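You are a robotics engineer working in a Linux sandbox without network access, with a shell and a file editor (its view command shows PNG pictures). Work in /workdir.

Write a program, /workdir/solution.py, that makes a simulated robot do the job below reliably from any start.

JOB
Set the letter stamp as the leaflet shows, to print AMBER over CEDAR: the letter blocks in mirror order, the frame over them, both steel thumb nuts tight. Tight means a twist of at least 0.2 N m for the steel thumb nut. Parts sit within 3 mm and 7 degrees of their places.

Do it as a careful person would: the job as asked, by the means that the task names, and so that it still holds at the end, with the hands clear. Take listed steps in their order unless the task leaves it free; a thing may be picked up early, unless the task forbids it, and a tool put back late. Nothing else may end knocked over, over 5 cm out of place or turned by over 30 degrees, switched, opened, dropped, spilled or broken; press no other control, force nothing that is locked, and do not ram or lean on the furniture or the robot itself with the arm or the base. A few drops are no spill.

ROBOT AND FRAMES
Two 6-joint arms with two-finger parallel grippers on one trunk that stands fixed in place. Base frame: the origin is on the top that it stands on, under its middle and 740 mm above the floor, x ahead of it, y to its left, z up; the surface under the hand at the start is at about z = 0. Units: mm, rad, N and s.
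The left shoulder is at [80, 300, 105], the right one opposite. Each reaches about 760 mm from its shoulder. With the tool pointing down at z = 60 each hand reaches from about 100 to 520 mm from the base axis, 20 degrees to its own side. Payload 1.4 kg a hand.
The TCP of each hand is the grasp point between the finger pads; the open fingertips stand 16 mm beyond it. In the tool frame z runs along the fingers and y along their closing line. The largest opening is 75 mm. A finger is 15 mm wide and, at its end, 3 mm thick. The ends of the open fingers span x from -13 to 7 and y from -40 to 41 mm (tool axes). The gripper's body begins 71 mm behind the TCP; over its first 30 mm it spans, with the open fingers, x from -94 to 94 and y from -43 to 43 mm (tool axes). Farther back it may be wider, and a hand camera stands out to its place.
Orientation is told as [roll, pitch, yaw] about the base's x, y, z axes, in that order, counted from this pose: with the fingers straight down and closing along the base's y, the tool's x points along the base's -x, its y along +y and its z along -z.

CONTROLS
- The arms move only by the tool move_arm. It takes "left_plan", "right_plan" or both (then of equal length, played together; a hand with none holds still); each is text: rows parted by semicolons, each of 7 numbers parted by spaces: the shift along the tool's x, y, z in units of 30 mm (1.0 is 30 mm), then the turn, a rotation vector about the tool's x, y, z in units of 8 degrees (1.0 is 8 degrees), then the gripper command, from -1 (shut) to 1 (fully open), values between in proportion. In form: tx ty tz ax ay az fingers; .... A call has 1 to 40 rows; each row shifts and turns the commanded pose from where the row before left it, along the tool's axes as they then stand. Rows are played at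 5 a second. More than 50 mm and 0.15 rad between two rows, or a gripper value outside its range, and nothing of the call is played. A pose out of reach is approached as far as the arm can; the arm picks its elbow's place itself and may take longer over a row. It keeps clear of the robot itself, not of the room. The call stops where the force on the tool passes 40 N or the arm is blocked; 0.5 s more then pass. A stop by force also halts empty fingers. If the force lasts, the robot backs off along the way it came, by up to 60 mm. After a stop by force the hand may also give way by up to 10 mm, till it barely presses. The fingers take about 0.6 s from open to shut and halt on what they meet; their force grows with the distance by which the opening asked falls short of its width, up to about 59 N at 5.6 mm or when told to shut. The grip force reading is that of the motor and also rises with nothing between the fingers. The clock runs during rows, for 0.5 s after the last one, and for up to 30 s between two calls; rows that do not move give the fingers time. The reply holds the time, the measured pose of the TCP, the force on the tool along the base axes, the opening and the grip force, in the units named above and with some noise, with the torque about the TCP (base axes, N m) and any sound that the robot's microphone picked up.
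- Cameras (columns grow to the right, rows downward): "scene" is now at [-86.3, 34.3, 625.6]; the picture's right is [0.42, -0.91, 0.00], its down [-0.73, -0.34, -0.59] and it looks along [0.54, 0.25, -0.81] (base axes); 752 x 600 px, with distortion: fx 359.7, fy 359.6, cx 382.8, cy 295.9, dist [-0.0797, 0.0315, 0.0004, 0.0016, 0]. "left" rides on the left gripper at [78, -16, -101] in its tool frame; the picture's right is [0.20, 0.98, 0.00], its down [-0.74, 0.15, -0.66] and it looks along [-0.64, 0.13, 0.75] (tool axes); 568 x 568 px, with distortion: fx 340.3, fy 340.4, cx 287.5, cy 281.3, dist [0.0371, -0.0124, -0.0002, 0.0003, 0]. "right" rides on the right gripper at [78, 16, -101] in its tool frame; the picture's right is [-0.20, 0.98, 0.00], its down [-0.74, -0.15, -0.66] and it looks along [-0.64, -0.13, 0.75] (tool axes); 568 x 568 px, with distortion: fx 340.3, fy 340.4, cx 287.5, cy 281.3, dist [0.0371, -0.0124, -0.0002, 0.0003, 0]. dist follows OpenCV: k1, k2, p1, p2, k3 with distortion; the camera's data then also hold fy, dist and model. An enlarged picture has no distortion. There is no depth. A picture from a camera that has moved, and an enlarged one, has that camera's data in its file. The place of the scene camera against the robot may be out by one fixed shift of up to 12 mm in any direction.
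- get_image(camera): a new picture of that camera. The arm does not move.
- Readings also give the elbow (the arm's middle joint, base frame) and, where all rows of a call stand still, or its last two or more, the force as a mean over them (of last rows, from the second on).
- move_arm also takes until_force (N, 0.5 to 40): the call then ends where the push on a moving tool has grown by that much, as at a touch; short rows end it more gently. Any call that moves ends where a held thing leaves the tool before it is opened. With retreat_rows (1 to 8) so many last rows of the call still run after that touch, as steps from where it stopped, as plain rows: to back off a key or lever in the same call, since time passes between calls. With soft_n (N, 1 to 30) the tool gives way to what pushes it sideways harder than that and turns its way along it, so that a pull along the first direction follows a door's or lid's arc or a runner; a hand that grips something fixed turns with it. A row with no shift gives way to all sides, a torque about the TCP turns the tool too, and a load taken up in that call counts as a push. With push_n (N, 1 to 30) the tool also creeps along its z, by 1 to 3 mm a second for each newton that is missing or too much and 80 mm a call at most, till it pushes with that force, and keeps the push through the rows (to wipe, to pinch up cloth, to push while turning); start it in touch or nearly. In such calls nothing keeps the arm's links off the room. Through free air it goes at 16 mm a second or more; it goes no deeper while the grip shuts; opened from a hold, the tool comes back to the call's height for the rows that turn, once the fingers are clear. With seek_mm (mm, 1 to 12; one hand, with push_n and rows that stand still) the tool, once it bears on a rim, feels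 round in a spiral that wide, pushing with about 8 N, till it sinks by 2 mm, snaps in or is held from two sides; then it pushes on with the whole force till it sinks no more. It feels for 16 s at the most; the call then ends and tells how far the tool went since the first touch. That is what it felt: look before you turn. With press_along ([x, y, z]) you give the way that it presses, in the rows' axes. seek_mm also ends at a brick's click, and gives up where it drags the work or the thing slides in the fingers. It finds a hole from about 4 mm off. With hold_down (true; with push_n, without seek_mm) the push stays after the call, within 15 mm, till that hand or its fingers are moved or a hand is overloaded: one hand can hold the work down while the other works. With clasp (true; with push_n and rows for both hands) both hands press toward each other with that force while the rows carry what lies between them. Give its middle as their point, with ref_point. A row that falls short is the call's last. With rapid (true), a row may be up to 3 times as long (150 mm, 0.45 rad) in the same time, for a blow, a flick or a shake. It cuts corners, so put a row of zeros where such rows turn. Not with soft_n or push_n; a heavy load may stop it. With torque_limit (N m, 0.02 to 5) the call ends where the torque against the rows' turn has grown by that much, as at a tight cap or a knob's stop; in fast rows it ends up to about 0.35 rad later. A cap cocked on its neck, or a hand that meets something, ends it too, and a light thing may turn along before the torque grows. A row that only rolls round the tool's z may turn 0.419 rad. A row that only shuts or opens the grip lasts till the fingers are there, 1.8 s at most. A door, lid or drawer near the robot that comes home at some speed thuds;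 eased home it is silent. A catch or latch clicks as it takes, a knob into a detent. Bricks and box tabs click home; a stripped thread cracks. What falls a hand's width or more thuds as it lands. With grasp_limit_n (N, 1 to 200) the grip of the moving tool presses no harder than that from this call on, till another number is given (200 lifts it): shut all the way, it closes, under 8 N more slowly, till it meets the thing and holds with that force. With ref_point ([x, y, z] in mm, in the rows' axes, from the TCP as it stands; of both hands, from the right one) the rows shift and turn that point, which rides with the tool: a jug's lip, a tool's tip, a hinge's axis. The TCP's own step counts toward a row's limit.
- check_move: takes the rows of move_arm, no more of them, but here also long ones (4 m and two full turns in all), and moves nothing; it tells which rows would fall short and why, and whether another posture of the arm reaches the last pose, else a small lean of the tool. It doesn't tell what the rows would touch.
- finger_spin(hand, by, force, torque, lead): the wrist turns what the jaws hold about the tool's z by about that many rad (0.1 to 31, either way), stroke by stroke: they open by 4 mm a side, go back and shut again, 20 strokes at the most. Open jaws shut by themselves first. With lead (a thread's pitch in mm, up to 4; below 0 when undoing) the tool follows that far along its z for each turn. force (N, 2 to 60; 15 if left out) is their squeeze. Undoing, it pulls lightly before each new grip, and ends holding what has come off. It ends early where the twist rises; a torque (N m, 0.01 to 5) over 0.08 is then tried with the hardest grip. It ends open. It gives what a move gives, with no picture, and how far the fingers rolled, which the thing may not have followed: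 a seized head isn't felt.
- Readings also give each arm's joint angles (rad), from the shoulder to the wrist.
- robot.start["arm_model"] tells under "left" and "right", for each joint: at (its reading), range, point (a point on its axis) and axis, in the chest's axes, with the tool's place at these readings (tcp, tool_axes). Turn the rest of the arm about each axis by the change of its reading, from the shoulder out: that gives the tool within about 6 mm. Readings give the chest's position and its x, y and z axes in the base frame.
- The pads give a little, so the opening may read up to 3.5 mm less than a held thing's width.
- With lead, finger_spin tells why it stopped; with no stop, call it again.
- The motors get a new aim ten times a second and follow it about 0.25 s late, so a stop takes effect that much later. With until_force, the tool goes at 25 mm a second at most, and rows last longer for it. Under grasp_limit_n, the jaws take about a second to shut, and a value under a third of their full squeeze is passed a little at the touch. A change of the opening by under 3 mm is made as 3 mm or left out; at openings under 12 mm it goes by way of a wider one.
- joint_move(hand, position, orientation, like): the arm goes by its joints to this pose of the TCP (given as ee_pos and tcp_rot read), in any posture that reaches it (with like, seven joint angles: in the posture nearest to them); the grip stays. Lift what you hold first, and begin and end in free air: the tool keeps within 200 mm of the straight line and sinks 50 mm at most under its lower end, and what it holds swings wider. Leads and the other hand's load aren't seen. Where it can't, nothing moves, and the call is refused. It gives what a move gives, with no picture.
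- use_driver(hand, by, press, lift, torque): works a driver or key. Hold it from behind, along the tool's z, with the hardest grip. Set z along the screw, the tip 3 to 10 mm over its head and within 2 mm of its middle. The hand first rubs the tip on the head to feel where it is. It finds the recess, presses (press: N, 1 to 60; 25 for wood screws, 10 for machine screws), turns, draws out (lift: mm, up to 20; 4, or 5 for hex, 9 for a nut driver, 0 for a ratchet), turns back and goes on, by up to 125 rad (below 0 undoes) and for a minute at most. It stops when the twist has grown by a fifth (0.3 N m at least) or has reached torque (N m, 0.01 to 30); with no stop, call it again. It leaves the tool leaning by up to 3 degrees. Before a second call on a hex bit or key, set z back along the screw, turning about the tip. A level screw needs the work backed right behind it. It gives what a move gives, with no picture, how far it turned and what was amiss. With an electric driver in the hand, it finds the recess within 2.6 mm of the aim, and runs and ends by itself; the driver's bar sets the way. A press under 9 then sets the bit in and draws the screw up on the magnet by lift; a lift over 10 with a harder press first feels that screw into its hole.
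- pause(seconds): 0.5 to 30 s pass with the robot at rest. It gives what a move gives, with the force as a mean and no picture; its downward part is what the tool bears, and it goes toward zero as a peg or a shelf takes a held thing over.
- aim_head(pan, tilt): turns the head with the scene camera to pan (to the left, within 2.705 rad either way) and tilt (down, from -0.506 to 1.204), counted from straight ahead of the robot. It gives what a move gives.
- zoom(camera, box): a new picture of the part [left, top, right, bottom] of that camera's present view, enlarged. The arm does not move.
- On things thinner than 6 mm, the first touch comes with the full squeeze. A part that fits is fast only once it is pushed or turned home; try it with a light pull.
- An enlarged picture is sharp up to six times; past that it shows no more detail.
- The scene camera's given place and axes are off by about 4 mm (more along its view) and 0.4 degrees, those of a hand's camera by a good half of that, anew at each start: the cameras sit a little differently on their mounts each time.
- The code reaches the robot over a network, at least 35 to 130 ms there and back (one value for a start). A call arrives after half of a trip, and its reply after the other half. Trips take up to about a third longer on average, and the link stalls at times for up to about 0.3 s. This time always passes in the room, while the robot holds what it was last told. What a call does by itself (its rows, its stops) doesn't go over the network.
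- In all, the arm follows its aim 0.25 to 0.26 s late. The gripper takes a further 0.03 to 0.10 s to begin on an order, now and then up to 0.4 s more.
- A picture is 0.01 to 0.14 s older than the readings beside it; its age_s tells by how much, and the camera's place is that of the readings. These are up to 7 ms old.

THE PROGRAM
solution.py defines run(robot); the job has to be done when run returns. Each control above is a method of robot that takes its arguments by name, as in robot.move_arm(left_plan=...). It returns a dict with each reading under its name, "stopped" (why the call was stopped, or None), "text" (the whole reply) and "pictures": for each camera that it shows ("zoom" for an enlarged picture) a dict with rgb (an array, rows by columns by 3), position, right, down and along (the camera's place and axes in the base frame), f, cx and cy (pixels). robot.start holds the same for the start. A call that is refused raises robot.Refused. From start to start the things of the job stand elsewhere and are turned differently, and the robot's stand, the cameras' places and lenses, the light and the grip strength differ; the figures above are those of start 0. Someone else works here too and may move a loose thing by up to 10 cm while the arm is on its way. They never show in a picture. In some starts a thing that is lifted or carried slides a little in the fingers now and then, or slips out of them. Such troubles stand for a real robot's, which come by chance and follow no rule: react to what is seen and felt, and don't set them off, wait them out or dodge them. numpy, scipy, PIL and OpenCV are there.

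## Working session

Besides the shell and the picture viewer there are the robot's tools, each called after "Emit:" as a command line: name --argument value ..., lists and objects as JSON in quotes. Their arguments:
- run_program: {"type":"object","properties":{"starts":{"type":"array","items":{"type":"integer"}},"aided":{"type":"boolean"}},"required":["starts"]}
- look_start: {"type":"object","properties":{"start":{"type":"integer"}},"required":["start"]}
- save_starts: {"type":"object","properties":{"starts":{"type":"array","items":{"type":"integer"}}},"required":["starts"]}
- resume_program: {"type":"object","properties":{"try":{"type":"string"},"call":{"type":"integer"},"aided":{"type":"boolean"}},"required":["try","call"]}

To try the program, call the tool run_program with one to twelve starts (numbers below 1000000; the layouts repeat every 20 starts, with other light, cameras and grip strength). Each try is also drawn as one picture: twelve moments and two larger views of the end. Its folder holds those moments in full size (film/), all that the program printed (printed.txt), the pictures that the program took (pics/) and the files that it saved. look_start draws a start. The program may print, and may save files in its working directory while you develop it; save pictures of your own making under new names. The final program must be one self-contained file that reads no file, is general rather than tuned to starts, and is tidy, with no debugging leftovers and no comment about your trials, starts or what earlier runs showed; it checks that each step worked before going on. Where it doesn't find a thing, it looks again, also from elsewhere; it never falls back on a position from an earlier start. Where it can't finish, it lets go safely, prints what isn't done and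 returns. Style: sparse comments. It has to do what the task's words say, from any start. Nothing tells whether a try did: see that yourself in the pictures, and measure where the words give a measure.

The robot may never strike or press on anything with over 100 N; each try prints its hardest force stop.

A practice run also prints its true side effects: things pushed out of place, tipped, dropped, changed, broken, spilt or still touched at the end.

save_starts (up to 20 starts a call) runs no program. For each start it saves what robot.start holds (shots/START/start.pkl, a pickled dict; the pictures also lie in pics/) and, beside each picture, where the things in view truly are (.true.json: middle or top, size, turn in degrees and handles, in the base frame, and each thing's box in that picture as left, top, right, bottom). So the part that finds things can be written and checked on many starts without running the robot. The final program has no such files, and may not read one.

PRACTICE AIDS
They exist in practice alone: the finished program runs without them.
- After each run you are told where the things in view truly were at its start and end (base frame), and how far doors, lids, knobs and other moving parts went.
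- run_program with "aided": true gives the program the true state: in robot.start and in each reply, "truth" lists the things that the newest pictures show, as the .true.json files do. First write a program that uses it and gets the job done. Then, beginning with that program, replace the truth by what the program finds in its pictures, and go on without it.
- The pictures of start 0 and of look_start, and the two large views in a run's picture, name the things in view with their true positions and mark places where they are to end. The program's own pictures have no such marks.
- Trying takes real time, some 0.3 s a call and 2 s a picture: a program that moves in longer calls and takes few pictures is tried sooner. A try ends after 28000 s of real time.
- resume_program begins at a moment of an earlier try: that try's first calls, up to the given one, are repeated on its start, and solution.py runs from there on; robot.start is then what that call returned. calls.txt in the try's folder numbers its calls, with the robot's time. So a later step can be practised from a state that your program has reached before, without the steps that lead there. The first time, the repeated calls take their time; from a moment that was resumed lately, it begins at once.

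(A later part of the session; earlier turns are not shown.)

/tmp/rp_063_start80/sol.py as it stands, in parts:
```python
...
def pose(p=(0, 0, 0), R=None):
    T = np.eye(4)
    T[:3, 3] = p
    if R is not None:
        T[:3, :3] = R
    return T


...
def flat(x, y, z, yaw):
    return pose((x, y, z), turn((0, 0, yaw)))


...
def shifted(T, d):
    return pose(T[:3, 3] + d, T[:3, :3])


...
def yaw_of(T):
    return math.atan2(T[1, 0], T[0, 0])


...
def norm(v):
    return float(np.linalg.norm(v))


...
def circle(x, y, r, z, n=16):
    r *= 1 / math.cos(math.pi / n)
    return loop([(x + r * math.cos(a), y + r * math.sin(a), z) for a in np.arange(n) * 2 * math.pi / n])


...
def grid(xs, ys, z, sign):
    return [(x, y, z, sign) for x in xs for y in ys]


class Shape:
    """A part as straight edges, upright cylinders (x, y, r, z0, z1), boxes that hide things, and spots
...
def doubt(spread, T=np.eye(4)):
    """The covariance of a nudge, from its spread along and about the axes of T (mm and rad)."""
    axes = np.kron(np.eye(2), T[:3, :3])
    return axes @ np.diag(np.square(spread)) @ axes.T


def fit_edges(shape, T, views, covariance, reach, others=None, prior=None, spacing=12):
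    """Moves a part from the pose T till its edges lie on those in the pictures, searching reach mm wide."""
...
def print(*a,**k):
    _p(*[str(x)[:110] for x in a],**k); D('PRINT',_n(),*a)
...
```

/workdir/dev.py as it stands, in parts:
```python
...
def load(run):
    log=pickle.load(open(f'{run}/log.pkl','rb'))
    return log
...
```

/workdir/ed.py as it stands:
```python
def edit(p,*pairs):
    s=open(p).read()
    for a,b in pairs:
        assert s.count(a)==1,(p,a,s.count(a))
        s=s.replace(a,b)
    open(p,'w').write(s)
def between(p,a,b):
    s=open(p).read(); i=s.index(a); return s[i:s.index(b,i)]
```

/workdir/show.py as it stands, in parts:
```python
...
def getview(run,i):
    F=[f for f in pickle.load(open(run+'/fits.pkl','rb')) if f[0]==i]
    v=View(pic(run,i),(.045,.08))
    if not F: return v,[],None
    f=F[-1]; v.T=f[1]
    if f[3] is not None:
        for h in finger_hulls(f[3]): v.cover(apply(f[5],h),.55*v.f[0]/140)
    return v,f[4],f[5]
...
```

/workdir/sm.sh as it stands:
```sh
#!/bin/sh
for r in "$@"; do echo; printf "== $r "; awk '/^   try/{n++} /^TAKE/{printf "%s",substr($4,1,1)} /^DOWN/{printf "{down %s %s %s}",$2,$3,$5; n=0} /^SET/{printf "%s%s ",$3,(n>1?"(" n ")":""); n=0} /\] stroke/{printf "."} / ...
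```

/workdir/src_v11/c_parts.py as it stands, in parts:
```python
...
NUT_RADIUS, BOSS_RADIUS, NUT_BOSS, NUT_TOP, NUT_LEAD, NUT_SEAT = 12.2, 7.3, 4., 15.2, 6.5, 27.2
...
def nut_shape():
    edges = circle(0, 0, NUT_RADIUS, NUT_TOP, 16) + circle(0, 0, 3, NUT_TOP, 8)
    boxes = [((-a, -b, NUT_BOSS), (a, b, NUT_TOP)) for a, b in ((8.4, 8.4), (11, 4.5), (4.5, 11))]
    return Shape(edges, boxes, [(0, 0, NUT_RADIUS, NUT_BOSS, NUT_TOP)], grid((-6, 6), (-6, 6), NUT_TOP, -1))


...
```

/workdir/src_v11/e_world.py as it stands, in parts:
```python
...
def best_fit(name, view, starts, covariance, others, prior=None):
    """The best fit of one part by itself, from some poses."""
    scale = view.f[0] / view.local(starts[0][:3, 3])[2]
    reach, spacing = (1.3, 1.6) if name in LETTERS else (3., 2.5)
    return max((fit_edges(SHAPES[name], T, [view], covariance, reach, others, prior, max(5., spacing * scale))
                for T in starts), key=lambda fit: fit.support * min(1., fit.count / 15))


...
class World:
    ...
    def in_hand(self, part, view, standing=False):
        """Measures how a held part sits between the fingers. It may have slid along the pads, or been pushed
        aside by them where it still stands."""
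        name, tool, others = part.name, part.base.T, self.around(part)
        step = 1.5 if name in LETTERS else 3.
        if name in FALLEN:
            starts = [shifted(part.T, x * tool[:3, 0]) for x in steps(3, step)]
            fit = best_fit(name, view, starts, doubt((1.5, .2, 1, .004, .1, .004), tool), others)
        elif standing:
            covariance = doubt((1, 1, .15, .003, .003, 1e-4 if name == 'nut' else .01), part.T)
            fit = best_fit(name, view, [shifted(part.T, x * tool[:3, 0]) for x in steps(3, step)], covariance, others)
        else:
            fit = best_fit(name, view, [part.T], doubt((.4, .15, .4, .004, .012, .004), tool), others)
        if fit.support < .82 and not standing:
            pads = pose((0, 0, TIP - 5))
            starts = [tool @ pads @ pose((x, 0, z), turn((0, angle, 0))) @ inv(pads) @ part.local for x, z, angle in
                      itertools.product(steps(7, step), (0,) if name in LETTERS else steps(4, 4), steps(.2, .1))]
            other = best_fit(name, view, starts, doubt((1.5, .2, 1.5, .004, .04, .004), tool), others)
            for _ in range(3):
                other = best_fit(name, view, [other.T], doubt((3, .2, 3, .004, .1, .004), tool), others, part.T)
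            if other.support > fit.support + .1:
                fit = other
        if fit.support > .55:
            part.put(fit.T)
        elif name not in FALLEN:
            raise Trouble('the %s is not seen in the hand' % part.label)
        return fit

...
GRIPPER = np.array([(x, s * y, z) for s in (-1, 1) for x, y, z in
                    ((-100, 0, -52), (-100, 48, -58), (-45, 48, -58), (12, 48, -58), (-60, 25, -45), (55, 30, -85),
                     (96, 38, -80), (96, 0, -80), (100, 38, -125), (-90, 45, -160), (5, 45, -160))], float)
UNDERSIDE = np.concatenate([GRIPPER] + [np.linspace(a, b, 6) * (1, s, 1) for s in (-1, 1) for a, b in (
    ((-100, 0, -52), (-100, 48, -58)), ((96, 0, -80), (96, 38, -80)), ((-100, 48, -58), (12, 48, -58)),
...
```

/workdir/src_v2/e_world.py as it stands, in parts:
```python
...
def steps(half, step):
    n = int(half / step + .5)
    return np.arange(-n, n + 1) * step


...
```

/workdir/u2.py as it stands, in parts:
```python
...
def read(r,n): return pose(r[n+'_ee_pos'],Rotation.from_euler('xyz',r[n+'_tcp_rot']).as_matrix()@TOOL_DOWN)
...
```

```bash
cd /workdir && cat > /tmp/nd.py <<'E'
from show import *
import re,glob
cases=[]
for d in sorted(glob.glob('runs/04[7-9]*')+glob.glob('runs/05[01]*')+glob.glob('runs/063*')):
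    t=open(d+'/dev.txt').read()
    for m in re.finditer(r'\[(\d+)\] in_hand nut standing',t):
        v,parts,T=getview(d,int(m[1]))
        U=min((U for n,U in parts if n=='nut'),key=lambda U:norm(U[:3,3]-T[:3,3]))
        cases.append((d,v,flat(*U[:2,3],6.2,yaw_of(U)),U[2,3],T))
pickle.dump(cases,open('/tmp/nd.pkl','wb'))
print(len(cases))
E
./py /tmp/nd.py; cat > /tmp/nd2.py <<'E'
from show import *
import __main__,show
cases=pickle.load(open('/tmp/nd.pkl','rb'))
def shape(R,r,top,Rp,boss,n=16,m=8):
    boxes = [((-a, -b, boss), (a, b, top)) for a, b in ((8.4, 8.4), (11, 4.5), (4.5, 11))]
    return Shape(circle(0,0,R,top,n)+circle(0,0,r,top,m),boxes,[(0,0,Rp,boss,top)])
def ev(*a):
    s=shape(*a); S=[];Z=[]
    for d,v,U,z,T in cases[::2]:
        U=shifted(U,(z-6.2)*(v.T[:3,3]-U[:3,3])/-(v.T[2,3]-U[2,3])*(1,1,0))
        f=fit_edges(s,U,[v],doubt((1,1,.02,.003,.003,1e-4)),2,None,None,14)
        g=fit_edges(s,f.T,[v],doubt((5,5,5,.003,.003,1e-4)),.6,None,None,14)
        S.append(f.support); Z.append(g.T[2,3]-6.2)
    print(a,'%.3f'%np.mean(S),'free z %.2f +- %.2f'%(np.median(Z),np.std(Z)))
for a in eval(sys.argv[1]): ev(*a)
E
./py /tmp/nd2.py "[(12.2,3,15.2,12.2,4),(12.2,3.2,15.2,12.2,4),(12.2,3.2,15.2,12.2,4,32,16),(12.2,3.3,15.2,12.2,4,32,16),(12.,3.2,15.2,12.2,4,32,16),(12.4,3.2,15.2,12.2,4,32,16),(12.2,3.2,15.2,12.6,4,32,16),(12.2,3.2,15.6,12.6,4,32,16),(12.2,3.2,15.2,12.6,4.6,32,16),(12.2,3.2,15.2,12.6,3.4,32,16)]"
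```

```text
84
(12.2, 3, 15.2, 12.2, 4) 0.872 free z 0.19 +- 0.89
(12.2, 3.2, 15.2, 12.2, 4) 0.890 free z 0.04 +- 0.91
(12.2, 3.2, 15.2, 12.2, 4, 32, 16) 0.923 free z 0.16 +- 0.91
(12.2, 3.3, 15.2, 12.2, 4, 32, 16) 0.923 free z -0.24 +- 0.89
(12.0, 3.2, 15.2, 12.2, 4, 32, 16) 0.903 free z 0.83 +- 0.92
(12.4, 3.2, 15.2, 12.2, 4, 32, 16) 0.888 free z -0.35 +- 0.86
(12.2, 3.2, 15.2, 12.6, 4, 32, 16) 0.939 free z -0.73 +- 0.87
(12.2, 3.2, 15.6, 12.6, 4, 32, 16) 0.878 free z -1.61 +- 0.91
(12.2, 3.2, 15.2, 12.6, 4.6, 32, 16) 0.938 free z 0.02 +- 0.86
(12.2, 3.2, 15.2, 12.6, 3.4, 32, 16) 0.878 free z -1.29 +- 0.91
```

```bash
cd /workdir && ./py /tmp/nd2.py "[(12.2,3.25,15.2,12.4,4.3,32,16),(12.2,3.25,15.2,12.6,4.3,32,16),(12.2,3.25,15.2,12.4,4.0,32,16),(12.2,3.25,15.1,12.4,4.2,32,16),(12.1,3.25,15.2,12.4,4.3,32,16),(12.15,3.25,15.3,12.4,4.3,32,16),(12.2,3.25,15.2,12.5,4.4,24,12),(12.2,3.25,15.2,12.5,4.4,16,12),(12.15,3.2,15.2,12.5,4.4,16,8),(12.1,3.15,15.2,12.5,4.4,16,8),(12.2,3.25,15.2,12.8,4.6,32,16)]"
```

```text
(12.2, 3.25, 15.2, 12.4, 4.3, 32, 16) 0.934 free z -0.07 +- 0.86
(12.2, 3.25, 15.2, 12.6, 4.3, 32, 16) 0.955 free z -0.50 +- 0.87
(12.2, 3.25, 15.2, 12.4, 4.0, 32, 16) 0.951 free z -0.48 +- 0.88
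(12.2, 3.25, 15.1, 12.4, 4.2, 32, 16) 0.932 free z 0.01 +- 0.87
(12.1, 3.25, 15.2, 12.4, 4.3, 32, 16) 0.935 free z 0.35 +- 0.87
(12.15, 3.25, 15.3, 12.4, 4.3, 32, 16) 0.949 free z -0.09 +- 0.87
(12.2, 3.25, 15.2, 12.5, 4.4, 24, 12) 0.931 free z -0.07 +- 0.85
(12.2, 3.25, 15.2, 12.5, 4.4, 16, 12) 0.920 free z -0.37 +- 0.86
(12.15, 3.2, 15.2, 12.5, 4.4, 16, 8) 0.929 free z -0.22 +- 0.85
(12.1, 3.15, 15.2, 12.5, 4.4, 16, 8) 0.936 free z 0.08 +- 0.85
(12.2, 3.25, 15.2, 12.8, 4.6, 32, 16) 0.955 free z -0.49 +- 0.88
```

```bash
cd /workdir && cat > /tmp/e.py <<'E'
from ed import edit
edit('src/e_world.py',
("""            fit = best_fit(name, view, [shifted(part.T, x * tool[:3, 0]) for x in steps(3, step)], covariance, others)
""","""            starts = [part.T @ pose(x * (tool[:3, 0] @ part.T[:3, :3]) * (1, 1, 0)) for x in steps(3, step)]
            fit = best_fit(name, view, starts, covariance, others)
"""),
("""                    ((-100, 0, -52), (-100, 48, -58), (-45, 48, -58), (12, 48, -58), (-60, 25, -45), (55, 30, -85),
                     (96, 38, -80), (96, 0, -80), (100, 38, -125), (-90, 45, -160), (5, 45, -160))], float)
""","""                    ((-100, 0, -52), (-100, 48, -58), (-72, 8, -50), (-45, 48, -58), (12, 48, -58), (-60, 25, -45),
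                     (55, 30, -85), (96, 38, -80), (96, 0, -80), (100, 38, -125), (-90, 45, -160), (5, 45, -160))], float)
"""))
edit('src/c_parts.py',
("""    edges = circle(0, 0, NUT_RADIUS, NUT_TOP, 16) + circle(0, 0, 3, NUT_TOP, 8)
    boxes = [((-a, -b, NUT_BOSS), (a, b, NUT_TOP)) for a, b in ((8.4, 8.4), (11, 4.5), (4.5, 11))]
    return Shape(edges, boxes, [(0, 0, NUT_RADIUS, NUT_BOSS, NUT_TOP)], grid((-6, 6), (-6, 6), NUT_TOP, -1))
""","""    edges = circle(0, 0, NUT_RADIUS - .1, NUT_TOP, 16) + circle(0, 0, 3.15, NUT_TOP, 8)
    ribs = (0, 0, NUT_RADIUS + .3, NUT_BOSS + .4, NUT_TOP)
    boxes = [((-a, -b, ribs[3]), (a, b, NUT_TOP)) for a, b in ((8.4, 8.4), (11, 4.5), (4.5, 11))]
    return Shape(edges, boxes, [ribs], grid((-6, 6), (-6, 6), NUT_TOP, -1))
"""))
E
PYTHONPATH=. ./py /tmp/e.py; awk 'length>120{print FILENAME": "FNR}' src/*.py; grep -n "^GRIPPER" -A3 src/e_world.py
```

```text
src/e_world.py: 610
608:GRIPPER = np.array([(x, s * y, z) for s in (-1, 1) for x, y, z in
609-                    ((-100, 0, -52), (-100, 48, -58), (-72, 8, -50), (-45, 48, -58), (12, 48, -58), (-60, 25, -45),
610-                     (55, 30, -85), (96, 38, -80), (96, 0, -80), (100, 38, -125), (-90, 45, -160), (5, 45, -160))], float)
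611-UNDERSIDE = np.concatenate([GRIPPER] + [np.linspace(a, b, 6) * (1, s, 1) for s in (-1, 1) for a, b in (
```

```bash
cd /workdir && cat > /tmp/e.py <<'E'
from ed import edit,between
old=between('src/e_world.py','GRIPPER = np.array([(x, s','UNDERSIDE =')
edit('src/e_world.py',(old,"""GRIPPER = np.array([(x, s * y, z) for s in (-1, 1) for x, y, z in (
    (-100, 0, -52), (-100, 48, -58), (-72, 8, -50), (-45, 48, -58), (12, 48, -58), (-60, 25, -45),
    (55, 30, -85), (96, 38, -80), (96, 0, -80), (100, 38, -125), (-90, 45, -160), (5, 45, -160))], float)
"""))
E
PYTHONPATH=. ./py /tmp/e.py; awk 'length>120{print FILENAME": "FNR}' src/*.py; ./build.sh; cp -r src src_v12
```

```text
(no output)
```

Emit:
run_program --starts '[89,90,91,92,93,94,95,96,97,98,99,103]'

```text
start 89: the program ran to its end; ended at 1708 s after 723 calls; force stops 0; side effects: none; picture: runs/064_start89/film.png
truly, at the start (base frame, mm): brass letter holder middle [198.0, 38.0, 21.0], turned 95.0 degrees; letter a middle [350.0, 277.0, 19.0], turned -89.0 degrees; letter a middle [351.0, 235.0, 19.0], turned -89.0 degrees; letter b middle [351.0, 193.0, 19.0], turned -89.0 degrees; letter c middle [352.0, 151.0, 19.0], turned -89.0 degrees; letter d middle [352.0, 109.0, 19.0], turned -89.0 degrees; letter e middle [353.0, 67.0, 19.0], turned -89.0 degrees; letter e middle [354.0, 26.0, 19.0], turned -89.0 degrees; letter m middle [307.0, 193.0, 19.0], turned -89.0 degrees; letter r middle [308.0, 109.0, 19.0], turned -89.0 degrees; letter r middle [309.0, 67.0, 19.0], turned -89.0 degrees; locking frame middle [409.0, 212.0, 21.0], turned -89.0 degrees; steel thumb nut middle [411.0, 94.0, 14.0], turned 91.0 degrees; steel thumb nut middle [411.0, 36.0, 14.0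], turned 91.0 degrees; end cup middle [373.0, -260.0, 11.0], turned -90.0 degrees; mould pipe middle [383.0, -175.0, 50.0], turned -90.0 degrees
truly, at the end (base frame, mm): brass letter holder middle [198.0, 38.0, 21.0], turned 95.0 degrees; letter a middle [217.0, 24.0, 25.0], turned 95.0 degrees; letter a middle [178.0, 67.0, 25.0], turned 95.0 degrees; letter b middle [182.0, 36.0, 25.0], turned 95.0 degrees; letter c middle [212.0, 71.0, 25.0], turned 95.0 degrees; letter d middle [215.0, 40.0, 25.0], turned 96.0 degrees; letter e middle [183.0, 21.0, 25.0], turned 95.0 degrees; letter e middle [214.0, 55.0, 25.0], turned 95.0 degrees; letter m middle [180.0, 52.0, 25.0], turned 95.0 degrees; letter r middle [184.0, 5.0, 25.0], turned 95.0 degrees; letter r middle [218.0, 9.0, 25.0], turned 95.0 degrees; locking frame middle [199.0, 38.0, 24.0], turned -85.0 degrees; steel thumb nut middle [204.0, -26.0, 35.0], turned 107.0 degrees; steel thumb nut middle [193.0, 102.0, 35.0], turned 75.0 degrees; cross divider middle [246.0, 440.0, 29.0], turned -90.0 degrees; cross divider middle [280.0, 440.0, 29.0], turned -90.0 degrees
Looking again: the left hand stopped: stopped in row 8 (left hand): the held thing left the tool; the commanded pose is now t
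Done: the stamp is set and both nuts are tight.
calls 724 pics 270

start 90: the program ran to its end; ended at 1245 s after 614 calls; force stops 0; side effects: none; picture: runs/064_start90/film.png
truly, at the start (base frame, mm): brass letter holder middle [174.0, -24.0, 21.0], turned -35.0 degrees; letter a middle [400.0, 112.0, 19.0], turned -94.0 degrees; letter a middle [397.0, 70.0, 19.0], turned -94.0 degrees; letter b middle [394.0, 28.0, 19.0], turned -94.0 degrees; letter c middle [391.0, -14.0, 19.0], turned -94.0 degrees; letter d middle [388.0, -56.0, 19.0], turned -94.0 degrees; letter e middle [385.0, -98.0, 19.0], turned -94.0 degrees; letter e middle [383.0, -140.0, 19.0], turned -94.0 degrees; letter m middle [350.0, 31.0, 19.0], turned -94.0 degrees; letter r middle [344.0, -53.0, 19.0], turned -94.0 degrees; letter r middle [342.0, -95.0, 19.0], turned -94.0 degrees; locking frame middle [453.0, 42.0, 21.0], turned -94.0 degrees; steel thumb nut middle [445.0, -76.0, 14.0], turned 86.0 degrees; steel thumb nut middle [441.0, -134.0, 14.0], turned 86.0 degrees; mould pipe middle [433.0, -225.0, 50.0], turned -90.0 degrees; mould pipe middle [343.0, -225.0, 50.0], turned -90.0 degrees
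truly, at the end (base frame, mm): brass letter holder middle [174.0, -23.0, 21.0], turned -35.0 degrees; letter a middle [152.0, -29.0, 25.0], turned -35.0 degrees; letter a middle [210.0, -27.0, 25.0], turned -35.0 degrees; letter b middle [184.0, -9.0, 25.0], turned -35.0 degrees; letter c middle [190.0, -56.0, 25.0], turned -35.0 degrees; letter d middle [164.0, -37.0, 25.0], turned -35.0 degrees; letter e middle [171.0, 0.0, 25.0], turned -35.0 degrees; letter e middle [177.0, -46.0, 25.0], turned -35.0 degrees; letter m middle [197.0, -18.0, 25.0], turned -35.0 degrees; letter r middle [159.0, 8.0, 25.0], turned -36.0 degrees; letter r middle [139.0, -20.0, 25.0], turned -35.0 degrees; locking frame middle [174.0, -23.0, 24.0], turned -35.0 degrees; steel thumb nut middle [226.0, -60.0, 35.0], turned 122.0 degrees; steel thumb nut middle [122.0, 13.0, 35.0], turned 93.0 degrees; cross divider middle [262.0, 390.0, 29.0], turned -90.0 degrees; cross divider middle [228.0, 390.0, 29.0], turned -90.0 degrees
Done: the stamp is set and both nuts are tight.
calls 615 pics 215

start 91: the program ran to its end; ended at 1262 s after 613 calls; force stops 0; side effects: none; picture: runs/064_start91/film.png
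truly, at the start (base frame, mm): brass letter holder middle [246.0, 77.0, 21.0], turned -78.0 degrees; letter a middle [393.0, 52.0, 19.0], turned -88.0 degrees; letter a middle [395.0, 10.0, 19.0], turned -88.0 degrees; letter b middle [396.0, -32.0, 19.0], turned -88.0 degrees; letter c middle [397.0, -74.0, 19.0], turned -88.0 degrees; letter d middle [399.0, -116.0, 19.0], turned -88.0 degrees; letter e middle [400.0, -158.0, 19.0], turned -88.0 degrees; letter e middle [402.0, -200.0, 19.0], turned -88.0 degrees; letter m middle [352.0, -34.0, 19.0], turned -88.0 degrees; letter r middle [355.0, -118.0, 19.0], turned -88.0 degrees; letter r middle [356.0, -160.0, 19.0], turned -88.0 degrees; locking frame middle [454.0, -13.0, 21.0], turned -88.0 degrees; steel thumb nut middle [457.0, -131.0, 14.0], turned 92.0 degrees; steel thumb nut middle [459.0, -188.0, 14.0], turned 92.0 degrees; long divider middle [398.0, 290.0, 29.0], turned -90.0 degrees; mould pipe middle [433.0, -325.0, 50.0], turned -90.0 degrees
truly, at the end (base frame, mm): brass letter holder middle [246.0, 77.0, 21.0], turned -77.0 degrees; letter a middle [226.0, 89.0, 25.0], turned -77.0 degrees; letter a middle [270.0, 51.0, 25.0], turned -77.0 degrees; letter b middle [263.0, 81.0, 25.0], turned -77.0 degrees; letter c middle [237.0, 43.0, 25.0], turned -76.0 degrees; letter d middle [229.0, 73.0, 25.0], turned -77.0 degrees; letter e middle [233.0, 59.0, 25.0], turned -77.0 degrees; letter e middle [260.0, 96.0, 25.0], turned -77.0 degrees; letter m middle [266.0, 65.0, 25.0], turned -77.0 degrees; letter r middle [256.0, 112.0, 25.0], turned -77.0 degrees; letter r middle [222.0, 104.0, 25.0], turned -77.0 degrees; locking frame middle [246.0, 78.0, 24.0], turned -77.0 degrees; steel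 thumb nut middle [260.0, 15.0, 35.0], turned 115.0 degrees; steel thumb nut middle [232.0, 140.0, 35.0], turned -63.0 degrees; mould pipe middle [253.0, -325.0, 50.0], turned -90.0 degrees; mould pipe middle [343.0, -325.0, 50.0], turned -90.0 degrees
Done: the stamp is set and both nuts are tight.
calls 614 pics 229

start 92: the program ran to its end; ended at 1162 s after 553 calls; force stops 0; side effects: none; picture: runs/064_start92/film.png
truly, at the start (base frame, mm): brass letter holder middle [230.0, -42.0, 21.0], turned -58.0 degrees; letter a middle [412.0, 191.0, 19.0], turned -91.0 degrees; letter a middle [411.0, 149.0, 19.0], turned -91.0 degrees; letter b middle [411.0, 107.0, 19.0], turned -91.0 degrees; letter c middle [410.0, 65.0, 19.0], turned -91.0 degrees; letter d middle [409.0, 23.0, 19.0], turned -91.0 degrees; letter e middle [408.0, -19.0, 19.0], turned -91.0 degrees; letter e middle [408.0, -61.0, 19.0], turned -91.0 degrees; letter m middle [367.0, 108.0, 19.0], turned -91.0 degrees; letter r middle [365.0, 24.0, 19.0], turned -91.0 degrees; letter r middle [364.0, -18.0, 19.0], turned -91.0 degrees; locking frame middle [469.0, 124.0, 21.0], turned -91.0 degrees; steel thumb nut middle [467.0, 6.0, 14.0], turned 89.0 degrees; steel thumb nut middle [466.0, -52.0, 14.0], turned 89.0 degrees; mould pipe middle [433.0, -225.0, 50.0], turned -90.0 degrees; mould pipe middle [343.0, -225.0, 50.0], turned -90.0 degrees
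truly, at the end (base frame, mm): brass letter holder middle [229.0, -43.0, 21.0], turned -59.0 degrees; letter a middle [260.0, -61.0, 25.0], turned -59.0 degrees; letter a middle [207.0, -38.0, 25.0], turned -59.0 degrees; letter b middle [244.0, -34.0, 25.0], turned -59.0 degrees; letter c middle [231.0, -78.0, 25.0], turned -59.0 degrees; letter d middle [215.0, -52.0, 25.0], turned -59.0 degrees; letter e middle [236.0, -21.0, 25.0], turned -59.0 degrees; letter e middle [223.0, -65.0, 25.0], turned -59.0 degrees; letter m middle [252.0, -47.0, 25.0], turned -59.0 degrees; letter r middle [228.0, -7.0, 25.0], turned -59.0 degrees; letter r middle [199.0, -25.0, 25.0], turned -60.0 degrees; locking frame middle [230.0, -43.0, 24.0], turned -59.0 degrees; steel thumb nut middle [197.0, 12.0, 35.0], turned 71.0 degrees; steel thumb nut middle [262.0, -98.0, 35.0], turned 72.0 degrees; cross divider middle [262.0, 390.0, 29.0], turned -90.0 degrees; cross divider middle [228.0, 390.0, 29.0], turned -90.0 degrees
Looking again: the letter M does not sit in its place
Done: the stamp is set and both nuts are tight.
calls 554 pics 208

start 93: the program ran to its end; ended at 1431 s after 655 calls; force stops 0; side effects: none; picture: runs/064_start93/film.png
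truly, at the start (base frame, mm): brass letter holder middle [259.0, 16.0, 21.0], turned 88.0 degrees; letter a middle [392.0, 103.0, 19.0], turned -89.0 degrees; letter a middle [393.0, 61.0, 19.0], turned -89.0 degrees; letter b middle [393.0, 19.0, 19.0], turned -89.0 degrees; letter c middle [394.0, -23.0, 19.0], turned -89.0 degrees; letter d middle [395.0, -65.0, 19.0], turned -89.0 degrees; letter e middle [396.0, -107.0, 19.0], turned -89.0 degrees; letter e middle [397.0, -149.0, 19.0], turned -89.0 degrees; letter m middle [350.0, 18.0, 19.0], turned -89.0 degrees; letter r middle [351.0, -66.0, 19.0], turned -89.0 degrees; letter r middle [352.0, -108.0, 19.0], turned -89.0 degrees; locking frame middle [451.0, 38.0, 21.0], turned -89.0 degrees; steel thumb nut middle [454.0, -80.0, 14.0], turned 91.0 degrees; steel thumb nut middle [455.0, -138.0, 14.0], turned 91.0 degrees; mould pipe middle [433.0, -325.0, 50.0], turned -90.0 degrees; long divider middle [398.0, 290.0, 29.0], turned -90.0 degrees
truly, at the end (base frame, mm): brass letter holder middle [261.0, 15.0, 21.0], turned 90.0 degrees; letter a middle [278.0, 0.0, 25.0], turned 90.0 degrees; letter a middle [245.0, 47.0, 25.0], turned 91.0 degrees; letter b middle [244.0, 15.0, 25.0], turned 90.0 degrees; letter c middle [279.0, 47.0, 25.0], turned 89.0 degrees; letter d middle [278.0, 15.0, 25.0], turned 90.0 degrees; letter e middle [244.0, 0.0, 25.0], turned 90.0 degrees; letter e middle [279.0, 31.0, 25.0], turned 90.0 degrees; letter m middle [244.0, 31.0, 25.0], turned 89.0 degrees; letter r middle [278.0, -16.0, 25.0], turned 90.0 degrees; letter r middle [244.0, -16.0, 25.0], turned 90.0 degrees; locking frame middle [261.0, 15.0, 24.0], turned -91.0 degrees; steel thumb nut middle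 [262.0, 79.0, 35.0], turned 160.0 degrees; steel thumb nut middle [261.0, -49.0, 35.0], turned 70.0 degrees; mould pipe middle [253.0, -325.0, 50.0], turned -90.0 degrees; mould pipe middle [343.0, -325.0, 50.0], turned -90.0 degrees
Looking again: the nut is not where it was
Done: the stamp is set and both nuts are tight.
calls 656 pics 252

start 94: the program ran to its end; ended at 1085 s after 497 calls; force stops 0; side effects: none; picture: runs/064_start94/film.png
truly, at the start (base frame, mm): brass letter holder middle [203.0, -4.0, 21.0], turned -36.0 degrees; letter a middle [387.0, 183.0, 19.0], turned -89.0 degrees; letter a middle [389.0, 141.0, 19.0], turned -89.0 degrees; letter b middle [390.0, 99.0, 19.0], turned -89.0 degrees; letter c middle [391.0, 57.0, 19.0], turned -89.0 degrees; letter d middle [392.0, 15.0, 19.0], turned -89.0 degrees; letter e middle [393.0, -27.0, 19.0], turned -89.0 degrees; letter e middle [394.0, -69.0, 19.0], turned -89.0 degrees; letter m middle [346.0, 98.0, 19.0], turned -89.0 degrees; letter r middle [348.0, 14.0, 19.0], turned -89.0 degrees; letter r middle [349.0, -28.0, 19.0], turned -89.0 degrees; locking frame middle [447.0, 118.0, 21.0], turned -89.0 degrees; steel thumb nut middle [450.0, 0.0, 14.0], turned 91.0 degrees; steel thumb nut middle [452.0, -58.0, 14.0], turned 91.0 degrees; mould pipe middle [433.0, -225.0, 50.0], turned -90.0 degrees; mould pipe middle [343.0, -225.0, 50.0], turned -90.0 degrees
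truly, at the end (base frame, mm): brass letter holder middle [203.0, -4.0, 21.0], turned -36.0 degrees; letter a middle [180.0, -9.0, 25.0], turned -36.0 degrees; letter a middle [238.0, -8.0, 25.0], turned -36.0 degrees; letter b middle [213.0, 10.0, 25.0], turned -36.0 degrees; letter c middle [218.0, -36.0, 25.0], turned -36.0 degrees; letter d middle [193.0, -18.0, 25.0], turned -36.0 degrees; letter e middle [200.0, 19.0, 25.0], turned -36.0 degrees; letter e middle [206.0, -26.0, 25.0], turned -36.0 degrees; letter m middle [226.0, 1.0, 25.0], turned -35.0 degrees; letter r middle [188.0, 29.0, 25.0], turned -36.0 degrees; letter r middle [168.0, 1.0, 25.0], turned -35.0 degrees; locking frame middle [203.0, -4.0, 24.0], turned -36.0 degrees; steel thumb nut middle [151.0, 34.0, 35.0], turned 65.0 degrees; steel thumb nut middle [255.0, -41.0, 35.0], turned 63.0 degrees; cross divider middle [228.0, 390.0, 29.0], turned -90.0 degrees; cross divider middle [262.0, 390.0, 29.0], turned -90.0 degrees
Done: the stamp is set and both nuts are tight.
calls 498 pics 186

start 95: the program ran to its end; ended at 1428 s after 670 calls; force stops 0; side effects: none; picture: runs/064_start95/film.png
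truly, at the start (base frame, mm): brass letter holder middle [148.0, -1.0, 21.0], turned 107.0 degrees; letter a middle [380.0, 176.0, 19.0], turned -89.0 degrees; letter a middle [381.0, 134.0, 19.0], turned -89.0 degrees; letter b middle [381.0, 92.0, 19.0], turned -89.0 degrees; letter c middle [382.0, 50.0, 19.0], turned -89.0 degrees; letter d middle [382.0, 8.0, 19.0], turned -89.0 degrees; letter e middle [383.0, -34.0, 19.0], turned -89.0 degrees; letter e middle [384.0, -76.0, 19.0], turned -89.0 degrees; letter m middle [337.0, 91.0, 19.0], turned -89.0 degrees; letter r middle [338.0, 7.0, 19.0], turned -89.0 degrees; letter r middle [339.0, -35.0, 19.0], turned -89.0 degrees; locking frame middle [439.0, 111.0, 21.0], turned -89.0 degrees; steel thumb nut middle [441.0, -7.0, 14.0], turned 91.0 degrees; steel thumb nut middle [441.0, -65.0, 14.0], turned 91.0 degrees; mould pipe middle [433.0, -225.0, 50.0], turned -90.0 degrees; mould pipe middle [343.0, -225.0, 50.0], turned -90.0 degrees
truly, at the end (base frame, mm): brass letter holder middle [147.0, -1.0, 21.0], turned 108.0 degrees; letter a middle [169.0, -11.0, 25.0], turned 108.0 degrees; letter a middle [122.0, 23.0, 25.0], turned 108.0 degrees; letter b middle [131.0, -7.0, 25.0], turned 108.0 degrees; letter c middle [154.0, 34.0, 25.0], turned 108.0 degrees; letter d middle [163.0, 3.0, 25.0], turned 108.0 degrees; letter e middle [136.0, -21.0, 25.0], turned 107.0 degrees; letter e middle [159.0, 19.0, 25.0], turned 108.0 degrees; letter m middle [126.0, 8.0, 25.0], turned 108.0 degrees; letter r middle [141.0, -37.0, 25.0], turned 108.0 degrees; letter r middle [173.0, -26.0, 25.0], turned 108.0 degrees; locking frame middle [148.0, -2.0, 24.0], turned -72.0 degrees; steel thumb nut middle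 [167.0, -62.0, 35.0], turned 60.0 degrees; steel thumb nut middle [128.0, 60.0, 35.0], turned 63.0 degrees; cross divider middle [228.0, 390.0, 29.0], turned -90.0 degrees; cross divider middle [262.0, 390.0, 29.0], turned -90.0 degrees
Done: the stamp is set and both nuts are tight.
calls 671 pics 256

start 96: the program ran to its end; ended at 1123 s after 542 calls; force stops 0; side effects: none; picture: runs/064_start96/film.png
truly, at the start (base frame, mm): brass letter holder middle [255.0, 16.0, 21.0], turned -94.0 degrees; letter a middle [413.0, 141.0, 19.0], turned -91.0 degrees; letter a middle [413.0, 99.0, 19.0], turned -91.0 degrees; letter b middle [412.0, 57.0, 19.0], turned -91.0 degrees; letter c middle [411.0, 15.0, 19.0], turned -91.0 degrees; letter d middle [411.0, -27.0, 19.0], turned -91.0 degrees; letter e middle [410.0, -69.0, 19.0], turned -91.0 degrees; letter e middle [409.0, -111.0, 19.0], turned -91.0 degrees; letter m middle [368.0, 58.0, 19.0], turned -91.0 degrees; letter r middle [367.0, -26.0, 19.0], turned -91.0 degrees; letter r middle [366.0, -68.0, 19.0], turned -91.0 degrees; locking frame middle [470.0, 74.0, 21.0], turned -91.0 degrees; steel thumb nut middle [468.0, -44.0, 14.0], turned 89.0 degrees; steel thumb nut middle [467.0, -102.0, 14.0], turned 89.0 degrees; mould pipe middle [433.0, -225.0, 50.0], turned -90.0 degrees; mould pipe middle [343.0, -225.0, 50.0], turned -90.0 degrees
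truly, at the end (base frame, mm): brass letter holder middle [255.0, 16.0, 21.0], turned -95.0 degrees; letter a middle [239.0, 33.0, 25.0], turned -95.0 degrees; letter a middle [269.0, -16.0, 25.0], turned -95.0 degrees; letter b middle [272.0, 15.0, 25.0], turned -94.0 degrees; letter c middle [236.0, -13.0, 25.0], turned -95.0 degrees; letter d middle [238.0, 18.0, 25.0], turned -95.0 degrees; letter e middle [273.0, 30.0, 25.0], turned -94.0 degrees; letter e middle [237.0, 3.0, 25.0], turned -95.0 degrees; letter m middle [271.0, 0.0, 25.0], turned -95.0 degrees; letter r middle [275.0, 46.0, 25.0], turned -95.0 degrees; letter r middle [241.0, 49.0, 25.0], turned -95.0 degrees; locking frame middle [255.0, 17.0, 24.0], turned -95.0 degrees; steel thumb nut middle [260.0, 80.0, 35.0], turned 63.0 degrees; steel thumb nut middle [250.0, -47.0, 35.0], turned 65.0 degrees; cross divider middle [262.0, 390.0, 29.0], turned -90.0 degrees; cross divider middle [228.0, 390.0, 29.0], turned -90.0 degrees
Done: the stamp is set and both nuts are tight.
calls 543 pics 207

start 97: the program ran to its end; ended at 1427 s after 699 calls; force stops 0; side effects: none; picture: runs/064_start97/film.png
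truly, at the start (base frame, mm): brass letter holder middle [146.0, -117.0, 21.0], turned 151.0 degrees; letter a middle [370.0, -6.0, 19.0], turned -85.0 degrees; letter a middle [373.0, -48.0, 19.0], turned -85.0 degrees; letter b middle [376.0, -90.0, 19.0], turned -85.0 degrees; letter c middle [380.0, -131.0, 19.0], turned -85.0 degrees; letter d middle [383.0, -173.0, 19.0], turned -85.0 degrees; letter e middle [386.0, -215.0, 19.0], turned -85.0 degrees; letter e middle [390.0, -257.0, 19.0], turned -85.0 degrees; letter m middle [333.0, -93.0, 19.0], turned -85.0 degrees; letter r middle [339.0, -177.0, 19.0], turned -85.0 degrees; letter r middle [343.0, -219.0, 19.0], turned -85.0 degrees; locking frame middle [433.0, -67.0, 21.0], turned -85.0 degrees; steel thumb nut middle [442.0, -185.0, 14.0], turned 95.0 degrees; steel thumb nut middle [447.0, -242.0, 14.0], turned 95.0 degrees; letter t middle [346.0, -261.0, 19.0], turned -85.0 degrees; long divider middle [398.0, 190.0, 29.0], turned -90.0 degrees
truly, at the end (base frame, mm): brass letter holder middle [154.0, -111.0, 21.0], turned 138.0 degrees; letter a middle [177.0, -109.0, 25.0], turned 138.0 degrees; letter a middle [119.0, -103.0, 25.0], turned 138.0 degrees; letter b middle [142.0, -124.0, 25.0], turned 138.0 degrees; letter c middle [142.0, -78.0, 25.0], turned 138.0 degrees; letter d middle [165.0, -98.0, 25.0], turned 138.0 degrees; letter e middle [154.0, -134.0, 25.0], turned 138.0 degrees; letter e middle [153.0, -88.0, 25.0], turned 138.0 degrees; letter m middle [130.0, -114.0, 25.0], turned 138.0 degrees; letter r middle [165.0, -145.0, 25.0], turned 138.0 degrees; letter r middle [188.0, -120.0, 25.0], turned 138.0 degrees; locking frame middle [154.0, -112.0, 24.0], turned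 -42.0 degrees; steel thumb nut middle [201.0, -154.0, 35.0], turned 93.0 degrees; steel thumb nut middle [106.0, -68.0, 35.0], turned 66.0 degrees; mould pipe middle [253.0, -425.0, 50.0], turned -90.0 degrees; mould pipe middle [343.0, -425.0, 50.0], turned -90.0 degrees
Done: the stamp is set and both nuts are tight.
calls 700 pics 242

start 98: the program ran to its end; ended at 1425 s after 671 calls; force stops 0; side effects: none; picture: runs/064_start98/film.png
truly, at the start (base frame, mm): brass letter holder middle [241.0, 24.0, 21.0], turned 72.0 degrees; letter a middle [403.0, 71.0, 19.0], turned -89.0 degrees; letter a middle [403.0, 29.0, 19.0], turned -89.0 degrees; letter b middle [403.0, -13.0, 19.0], turned -89.0 degrees; letter c middle [404.0, -55.0, 19.0], turned -89.0 degrees; letter d middle [404.0, -97.0, 19.0], turned -89.0 degrees; letter e middle [405.0, -139.0, 19.0], turned -89.0 degrees; letter e middle [405.0, -181.0, 19.0], turned -89.0 degrees; letter m middle [359.0, -13.0, 19.0], turned -89.0 degrees; letter r middle [360.0, -97.0, 19.0], turned -89.0 degrees; letter r middle [361.0, -139.0, 19.0], turned -89.0 degrees; locking frame middle [461.0, 6.0, 21.0], turned -89.0 degrees; steel thumb nut middle [462.0, -112.0, 14.0], turned 91.0 degrees; steel thumb nut middle [463.0, -170.0, 14.0], turned 91.0 degrees; mould pipe middle [433.0, -325.0, 50.0], turned -90.0 degrees; mould pipe middle [343.0, -325.0, 50.0], turned -90.0 degrees
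truly, at the end (base frame, mm): brass letter holder middle [242.0, 24.0, 21.0], turned 72.0 degrees; letter a middle [253.0, 4.0, 25.0], turned 72.0 degrees; letter a middle [235.0, 59.0, 25.0], turned 72.0 degrees; letter b middle [225.0, 29.0, 25.0], turned 72.0 degrees; letter c middle [268.0, 49.0, 25.0], turned 72.0 degrees; letter d middle [258.0, 19.0, 25.0], turned 72.0 degrees; letter e middle [221.0, 14.0, 25.0], turned 71.0 degrees; letter e middle [263.0, 34.0, 25.0], turned 72.0 degrees; letter m middle [230.0, 44.0, 25.0], turned 72.0 degrees; letter r middle [248.0, -11.0, 25.0], turned 72.0 degrees; letter r middle [216.0, -1.0, 25.0], turned 72.0 degrees; locking frame middle [242.0, 24.0, 24.0], turned -107.0 degrees; steel thumb nut middle [261.0, 85.0, 35.0], turned -68.0 degrees; steel thumb nut middle [222.0, -37.0, 35.0], turned 83.0 degrees; mould pipe middle [253.0, -325.0, 50.0], turned -90.0 degrees; mould pipe middle [343.0, -325.0, 50.0], turned -90.0 degrees
Done: the stamp is set and both nuts are tight.
calls 672 pics 256

start 99: the program ran to its end; ended at 1908 s after 1012 calls; force stops 0; side effects: none; picture: runs/064_start99/film.png
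truly, at the start (base frame, mm): brass letter holder middle [92.0, 133.0, 21.0], turned 31.0 degrees; letter a middle [327.0, 158.0, 19.0], turned -92.0 degrees; letter a middle [325.0, 116.0, 19.0], turned -92.0 degrees; letter b middle [324.0, 74.0, 19.0], turned -92.0 degrees; letter c middle [322.0, 32.0, 19.0], turned -92.0 degrees; letter d middle [320.0, -10.0, 19.0], turned -92.0 degrees; letter e middle [319.0, -52.0, 19.0], turned -92.0 degrees; letter e middle [317.0, -94.0, 19.0], turned -92.0 degrees; letter m middle [280.0, 76.0, 19.0], turned -92.0 degrees; letter r middle [276.0, -8.0, 19.0], turned -92.0 degrees; letter r middle [275.0, -50.0, 19.0], turned -92.0 degrees; locking frame middle [382.0, 90.0, 21.0], turned -92.0 degrees; steel thumb nut middle [378.0, -28.0, 14.0], turned 88.0 degrees; steel thumb nut middle [376.0, -86.0, 14.0], turned 88.0 degrees; end cup middle [373.0, -260.0, 11.0], turned -90.0 degrees; mould pipe middle [383.0, -175.0, 50.0], turned -90.0 degrees
truly, at the end (base frame, mm): brass letter holder middle [92.0, 133.0, 21.0], turned 31.0 degrees; letter a middle [110.0, 163.0, 25.0], turned 31.0 degrees; letter a middle [87.0, 110.0, 25.0], turned 31.0 degrees; letter b middle [83.0, 148.0, 25.0], turned 31.0 degrees; letter c middle [127.0, 134.0, 25.0], turned 31.0 degrees; letter d middle [100.0, 118.0, 25.0], turned 31.0 degrees; letter e middle [70.0, 139.0, 25.0], turned 31.0 degrees; letter e middle [114.0, 126.0, 25.0], turned 31.0 degrees; letter m middle [96.0, 156.0, 25.0], turned 31.0 degrees; letter r middle [56.0, 132.0, 25.0], turned 31.0 degrees; letter r middle [73.0, 102.0, 25.0], turned 31.0 degrees; locking frame middle [91.0, 133.0, 24.0], turned 31.0 degrees; steel thumb nut middle [36.0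, 100.0, 35.0], turned 121.0 degrees; steel thumb nut middle [147.0, 165.0, 35.0], turned 63.0 degrees; cross divider middle [246.0, 440.0, 29.0], turned -90.0 degrees; cross divider middle [280.0, 440.0, 29.0], turned -90.0 degrees
Done: the stamp is set and both nuts are tight.
calls 1013 pics 325

start 103: the program ran to its end; ended at 1423 s after 637 calls; force stops 0; side effects: none; picture: runs/064_start103/film.png
truly, at the start (base frame, mm): brass letter holder middle [164.0, 40.0, 21.0], turned 113.0 degrees; letter a middle [332.0, 184.0, 19.0], turned -74.0 degrees; letter a middle [343.0, 144.0, 19.0], turned -74.0 degrees; letter b middle [355.0, 104.0, 19.0], turned -74.0 degrees; letter c middle [367.0, 63.0, 19.0], turned -74.0 degrees; letter d middle [378.0, 23.0, 19.0], turned -74.0 degrees; letter e middle [390.0, -17.0, 19.0], turned -74.0 degrees; letter e middle [402.0, -58.0, 19.0], turned -74.0 degrees; letter m middle [313.0, 91.0, 19.0], turned -74.0 degrees; letter r middle [336.0, 11.0, 19.0], turned -74.0 degrees; letter r middle [348.0, -30.0, 19.0], turned -74.0 degrees; locking frame middle [406.0, 137.0, 21.0], turned -74.0 degrees; steel thumb nut middle [439.0, 24.0, 14.0], turned 106.0 degrees; steel thumb nut middle [455.0, -32.0, 14.0], turned 106.0 degrees; mould pipe middle [433.0, -225.0, 50.0], turned -90.0 degrees; mould pipe middle [343.0, -225.0, 50.0], turned -90.0 degrees
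truly, at the end (base frame, mm): brass letter holder middle [164.0, 40.0, 21.0], turned 112.0 degrees; letter a middle [186.0, 32.0, 25.0], turned 112.0 degrees; letter a middle [137.0, 62.0, 25.0], turned 112.0 degrees; letter b middle [148.0, 33.0, 25.0], turned 112.0 degrees; letter c middle [168.0, 75.0, 25.0], turned 112.0 degrees; letter d middle [180.0, 46.0, 25.0], turned 112.0 degrees; letter e middle [155.0, 19.0, 25.0], turned 112.0 degrees; letter e middle [174.0, 61.0, 25.0], turned 112.0 degrees; letter m middle [143.0, 48.0, 25.0], turned 112.0 degrees; letter r middle [161.0, 4.0, 25.0], turned 112.0 degrees; letter r middle [192.0, 17.0, 25.0], turned 112.0 degrees; locking frame middle [165.0, 39.0, 24.0], turned -67.0 degrees; steel thumb nut middle [189.0, -19.0, 35.0], turned 80.0 degrees; steel thumb nut middle [140.0, 99.0, 35.0], turned 87.0 degrees; cross divider middle [262.0, 390.0, 29.0], turned -90.0 degrees; cross divider middle [228.0, 390.0, 29.0], turned -90.0 degrees
Looking again: the nut is not where it was
Done: the stamp is set and both nuts are tight.
calls 638 pics 244
```

```bash
cd /workdir && ./sm.sh $(ls runs | grep ^064_) | grep -v "torque grew" | tr -s '.' | cut -c1-200; for r in 93 103; do grep "survey" runs/064_start$r/dev.txt | grep -o "nut([^)]*)" | tr '\n' ' '; echo; done; cat > /tmp/hy.py <<'E'
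import pickle,sys,numpy as np,math
for run in sys.argv[1:]:
    F=pickle.load(open('runs/%s/fits.pkl'%run,'rb')); last=None
    for f in F:
        T=dict(f[4])['holder']; v=np.array([T[0,3],T[1,3],math.degrees(math.atan2(T[1,0],T[0,0]))])
        if last is None or abs(v-last).max()>1: print(f[0],v.round(1),end='; '); last=v
    print()
E
./py /tmp/hy.py 064_start97 063_start77
```

```text
== 064_start103 rR rE l{down 72 B 0.0}lB l{down 107 M 0.0}lM l{down 142 A 0.0}lA l{down 182 C 0.0}lC rE rD l{down 265 A 0.0}lA rR lframe frame lnut(2) .
.T l
   PRINT 496 Looking again: the nut is not where it was
lnut .
.T 
   PRINT 637 Done: the stamp is set and both nuts are tight.

== 064_start89 l
     STOP 31 stopped in row 8 (left hand): the held thing left the tool; the commanded pose is now the measured o

   PRINT 31 Looking again: the left hand stopped: stopped in row 8 (left hand): the held thing left the tool; the
<up 43 letter><up 47 letter>l{down 55 fallen slid}<up 84 letter><up 89 letter>l{down 95 fallen slid}<up 122 letter><up 127 letter>l{down 137 fallen slid}lR l{down 204 E 0.0}lE lB lM lA l{down 304 R 0.
.T lnut .
.T 
   PRINT 723 Done: the stamp is set and both nuts are tight.

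== 064_start90 lA lM lB lE lR lC rE rD lA rR lframe frame rnut .
.T rnut(2) .
.T 
   PRINT 614 Done: the stamp is set and both nuts are tight.

== 064_start91 rR rE rB rM rA rR lA rD rE(2) rC rframe frame rnut .
.T rnut(2) .
.T 
   PRINT 613 Done: the stamp is set and both nuts are tight.

== 064_start92 lA l
   PRINT 53 Looking again: the letter M does not sit in its place
lM(2) lB lE lR lC rE rD lA lR lframe frame lnut .
.T rnut .
.T 
   PRINT 553 Done: the stamp is set and both nuts are tight.

== 064_start93 rR rE r{down 70 B 0.0}rB r{down 111 M 0.0}rM l{down 151 A 0.0}lA l{down 194 C 0.0}lC rE r{down 257 D 0.0}rD lA r{down 314 R 0.0}rR rframe frame r
   PRINT 385 Looking again: the nut is not where it was
rnut .
.T rnut .
.T 
   PRINT 655 Done: the stamp is set and both nuts are tight.

== 064_start94 lA lM lB lE lR lC rE lD lA lR lframe frame lnut .
.T rnut .
.T 
   PRINT 497 Done: the stamp is set and both nuts are tight.

== 064_start95 l{down 21 R 0.0}lR l{down 57 E 0.0}lE l{down 94 B 0.0}lB l{down 129 M 0.0}lM l{down 166 A 0.0}lA l{down 199 R 0.0}lR lA l{down 254 D 0.0}lD l{down 288 E 0.0}lE l{down 321 C 0.0}lC lfram
.T rnut(3) .
.T 
   PRINT 670 Done: the stamp is set and both nuts are tight.

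== 064_start96 lA lM lB lE lR lC(2) rE rD lA lR lframe frame rnut .
.T rnut .
.T 
   PRINT 542 Done: the stamp is set and both nuts are tight.

== 064_start97 rR rE rB rM rA rC rE rD rA rR rframe frame rnut .
.T rnut .
.T 
   PRINT 699 Done: the stamp is set and both nuts are tight.

== 064_start98 l{down 19 A 0.0}lA l{down 58 M 0.0}lM r{down 101 B 0.0}rB rE rR r{down 182 C 0.0}rC rE(2) r{down 249 D 0.0}rD l{down 285 A 0.0}lA r{down 326 R 0.0}rR rframe frame rnut .
.T rnut .
.T 
   PRINT 671 Done: the stamp is set and both nuts are tight.

== 064_start99 lA lM l{down 89 B 4.4}lB rE lR lC lE lD lA(3) r{down 299 R 0.0}rR lframe frame lnut .
.T l{down 706 nut 7.6}lnut .
.T 
   PRINT 1012 Done: the stamp is set and both nuts are tight.

nut(454.4,-134.3,6.2,0) nut(453.1,-75.8,6.2,-0) nut(444.2,-151.8,6.2,0) nut(445.4,-93.7,6.2,-0) nut(401.8,-95.5,6.2,-0) nut(445.3,-94.5,6.2,-0) nut(255.2,-57.2,28.0,87) nut(260.8,70.7,27.9,87) 
nut(453.9,-46.1,6.2,0) nut(438.3,9.7,6.2,-0) nut(447.0,-18.5,6.2,0) nut(429.3,36.7,6.2,-0) nut(178.9,-13.9,27.4,114) nut(379.3,40.0,6.2,0) nut(179.7,-12.7,27.4,114) nut(126.9,104.0,27.5,114) 
8 [0. 0. 0.]; 9 [ 149.6 -113.4  -29.1]; 13 [ 152.8 -116.6  -29.2]; 16 [ 155.7 -118.6  151. ]; 20 [ 154.9 -117.4  151.1]; 28 [ 160.7 -111.4  151.2]; 53 [ 162.1 -110.5  151.2]; 96 [ 162.6 -111.5  151.2]; 353 [ 163.3 -112.6  150.9]; 423 [ 163.3 -113.6  150.6]; 458 [ 162.6 -114.7  149.9]; 468 [ 162.9 -115.7  149.1]; 542 [ 164.1 -115.   148.3]; 547 [ 165.6 -112.7  145.1]; 551 [ 164.4 -111.2  145.2]; 557 [ 166.  -111.4  144.6]; 582 [ 168.1 -109.2  141.9]; 586 [ 167.  -108.9  142.1]; 592 [ 168.3 -108.4  141.7]; 654 [ 169.4 -107.5  141. ]; 696 [ 170.4 -106.8  140.2]; 697 [ 167.5 -106.9  138. ]; 
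8 [0. 0. 0.]; 9 [ 139.6 -116.7  -30.1]; 13 [ 144.2 -120.9  -30.2]; 16 [ 151.3 -120.8  150.2]; 18 [ 154.4 -119.7  150.3]; 28 [ 163.1 -112.7  150.4]; 31 [ 164.3 -112.2  150.4]; 81 [ 165.5 -112.4  150.4]; 124 [ 165.6 -113.4  150.3]; 159 [ 166.1 -112.   150.2]; 300 [ 165.  -111.5  150.3]; 335 [ 166.1 -111.2  150.3]; 402 [ 166.2 -112.3  150.2]; 746 [ 166.8 -111.2  149.5]; 774 [ 167.2 -109.9  148.3]; 812 [ 168.  -108.9  147.6]; 848 [ 167.1 -107.6  146.1]; 
```

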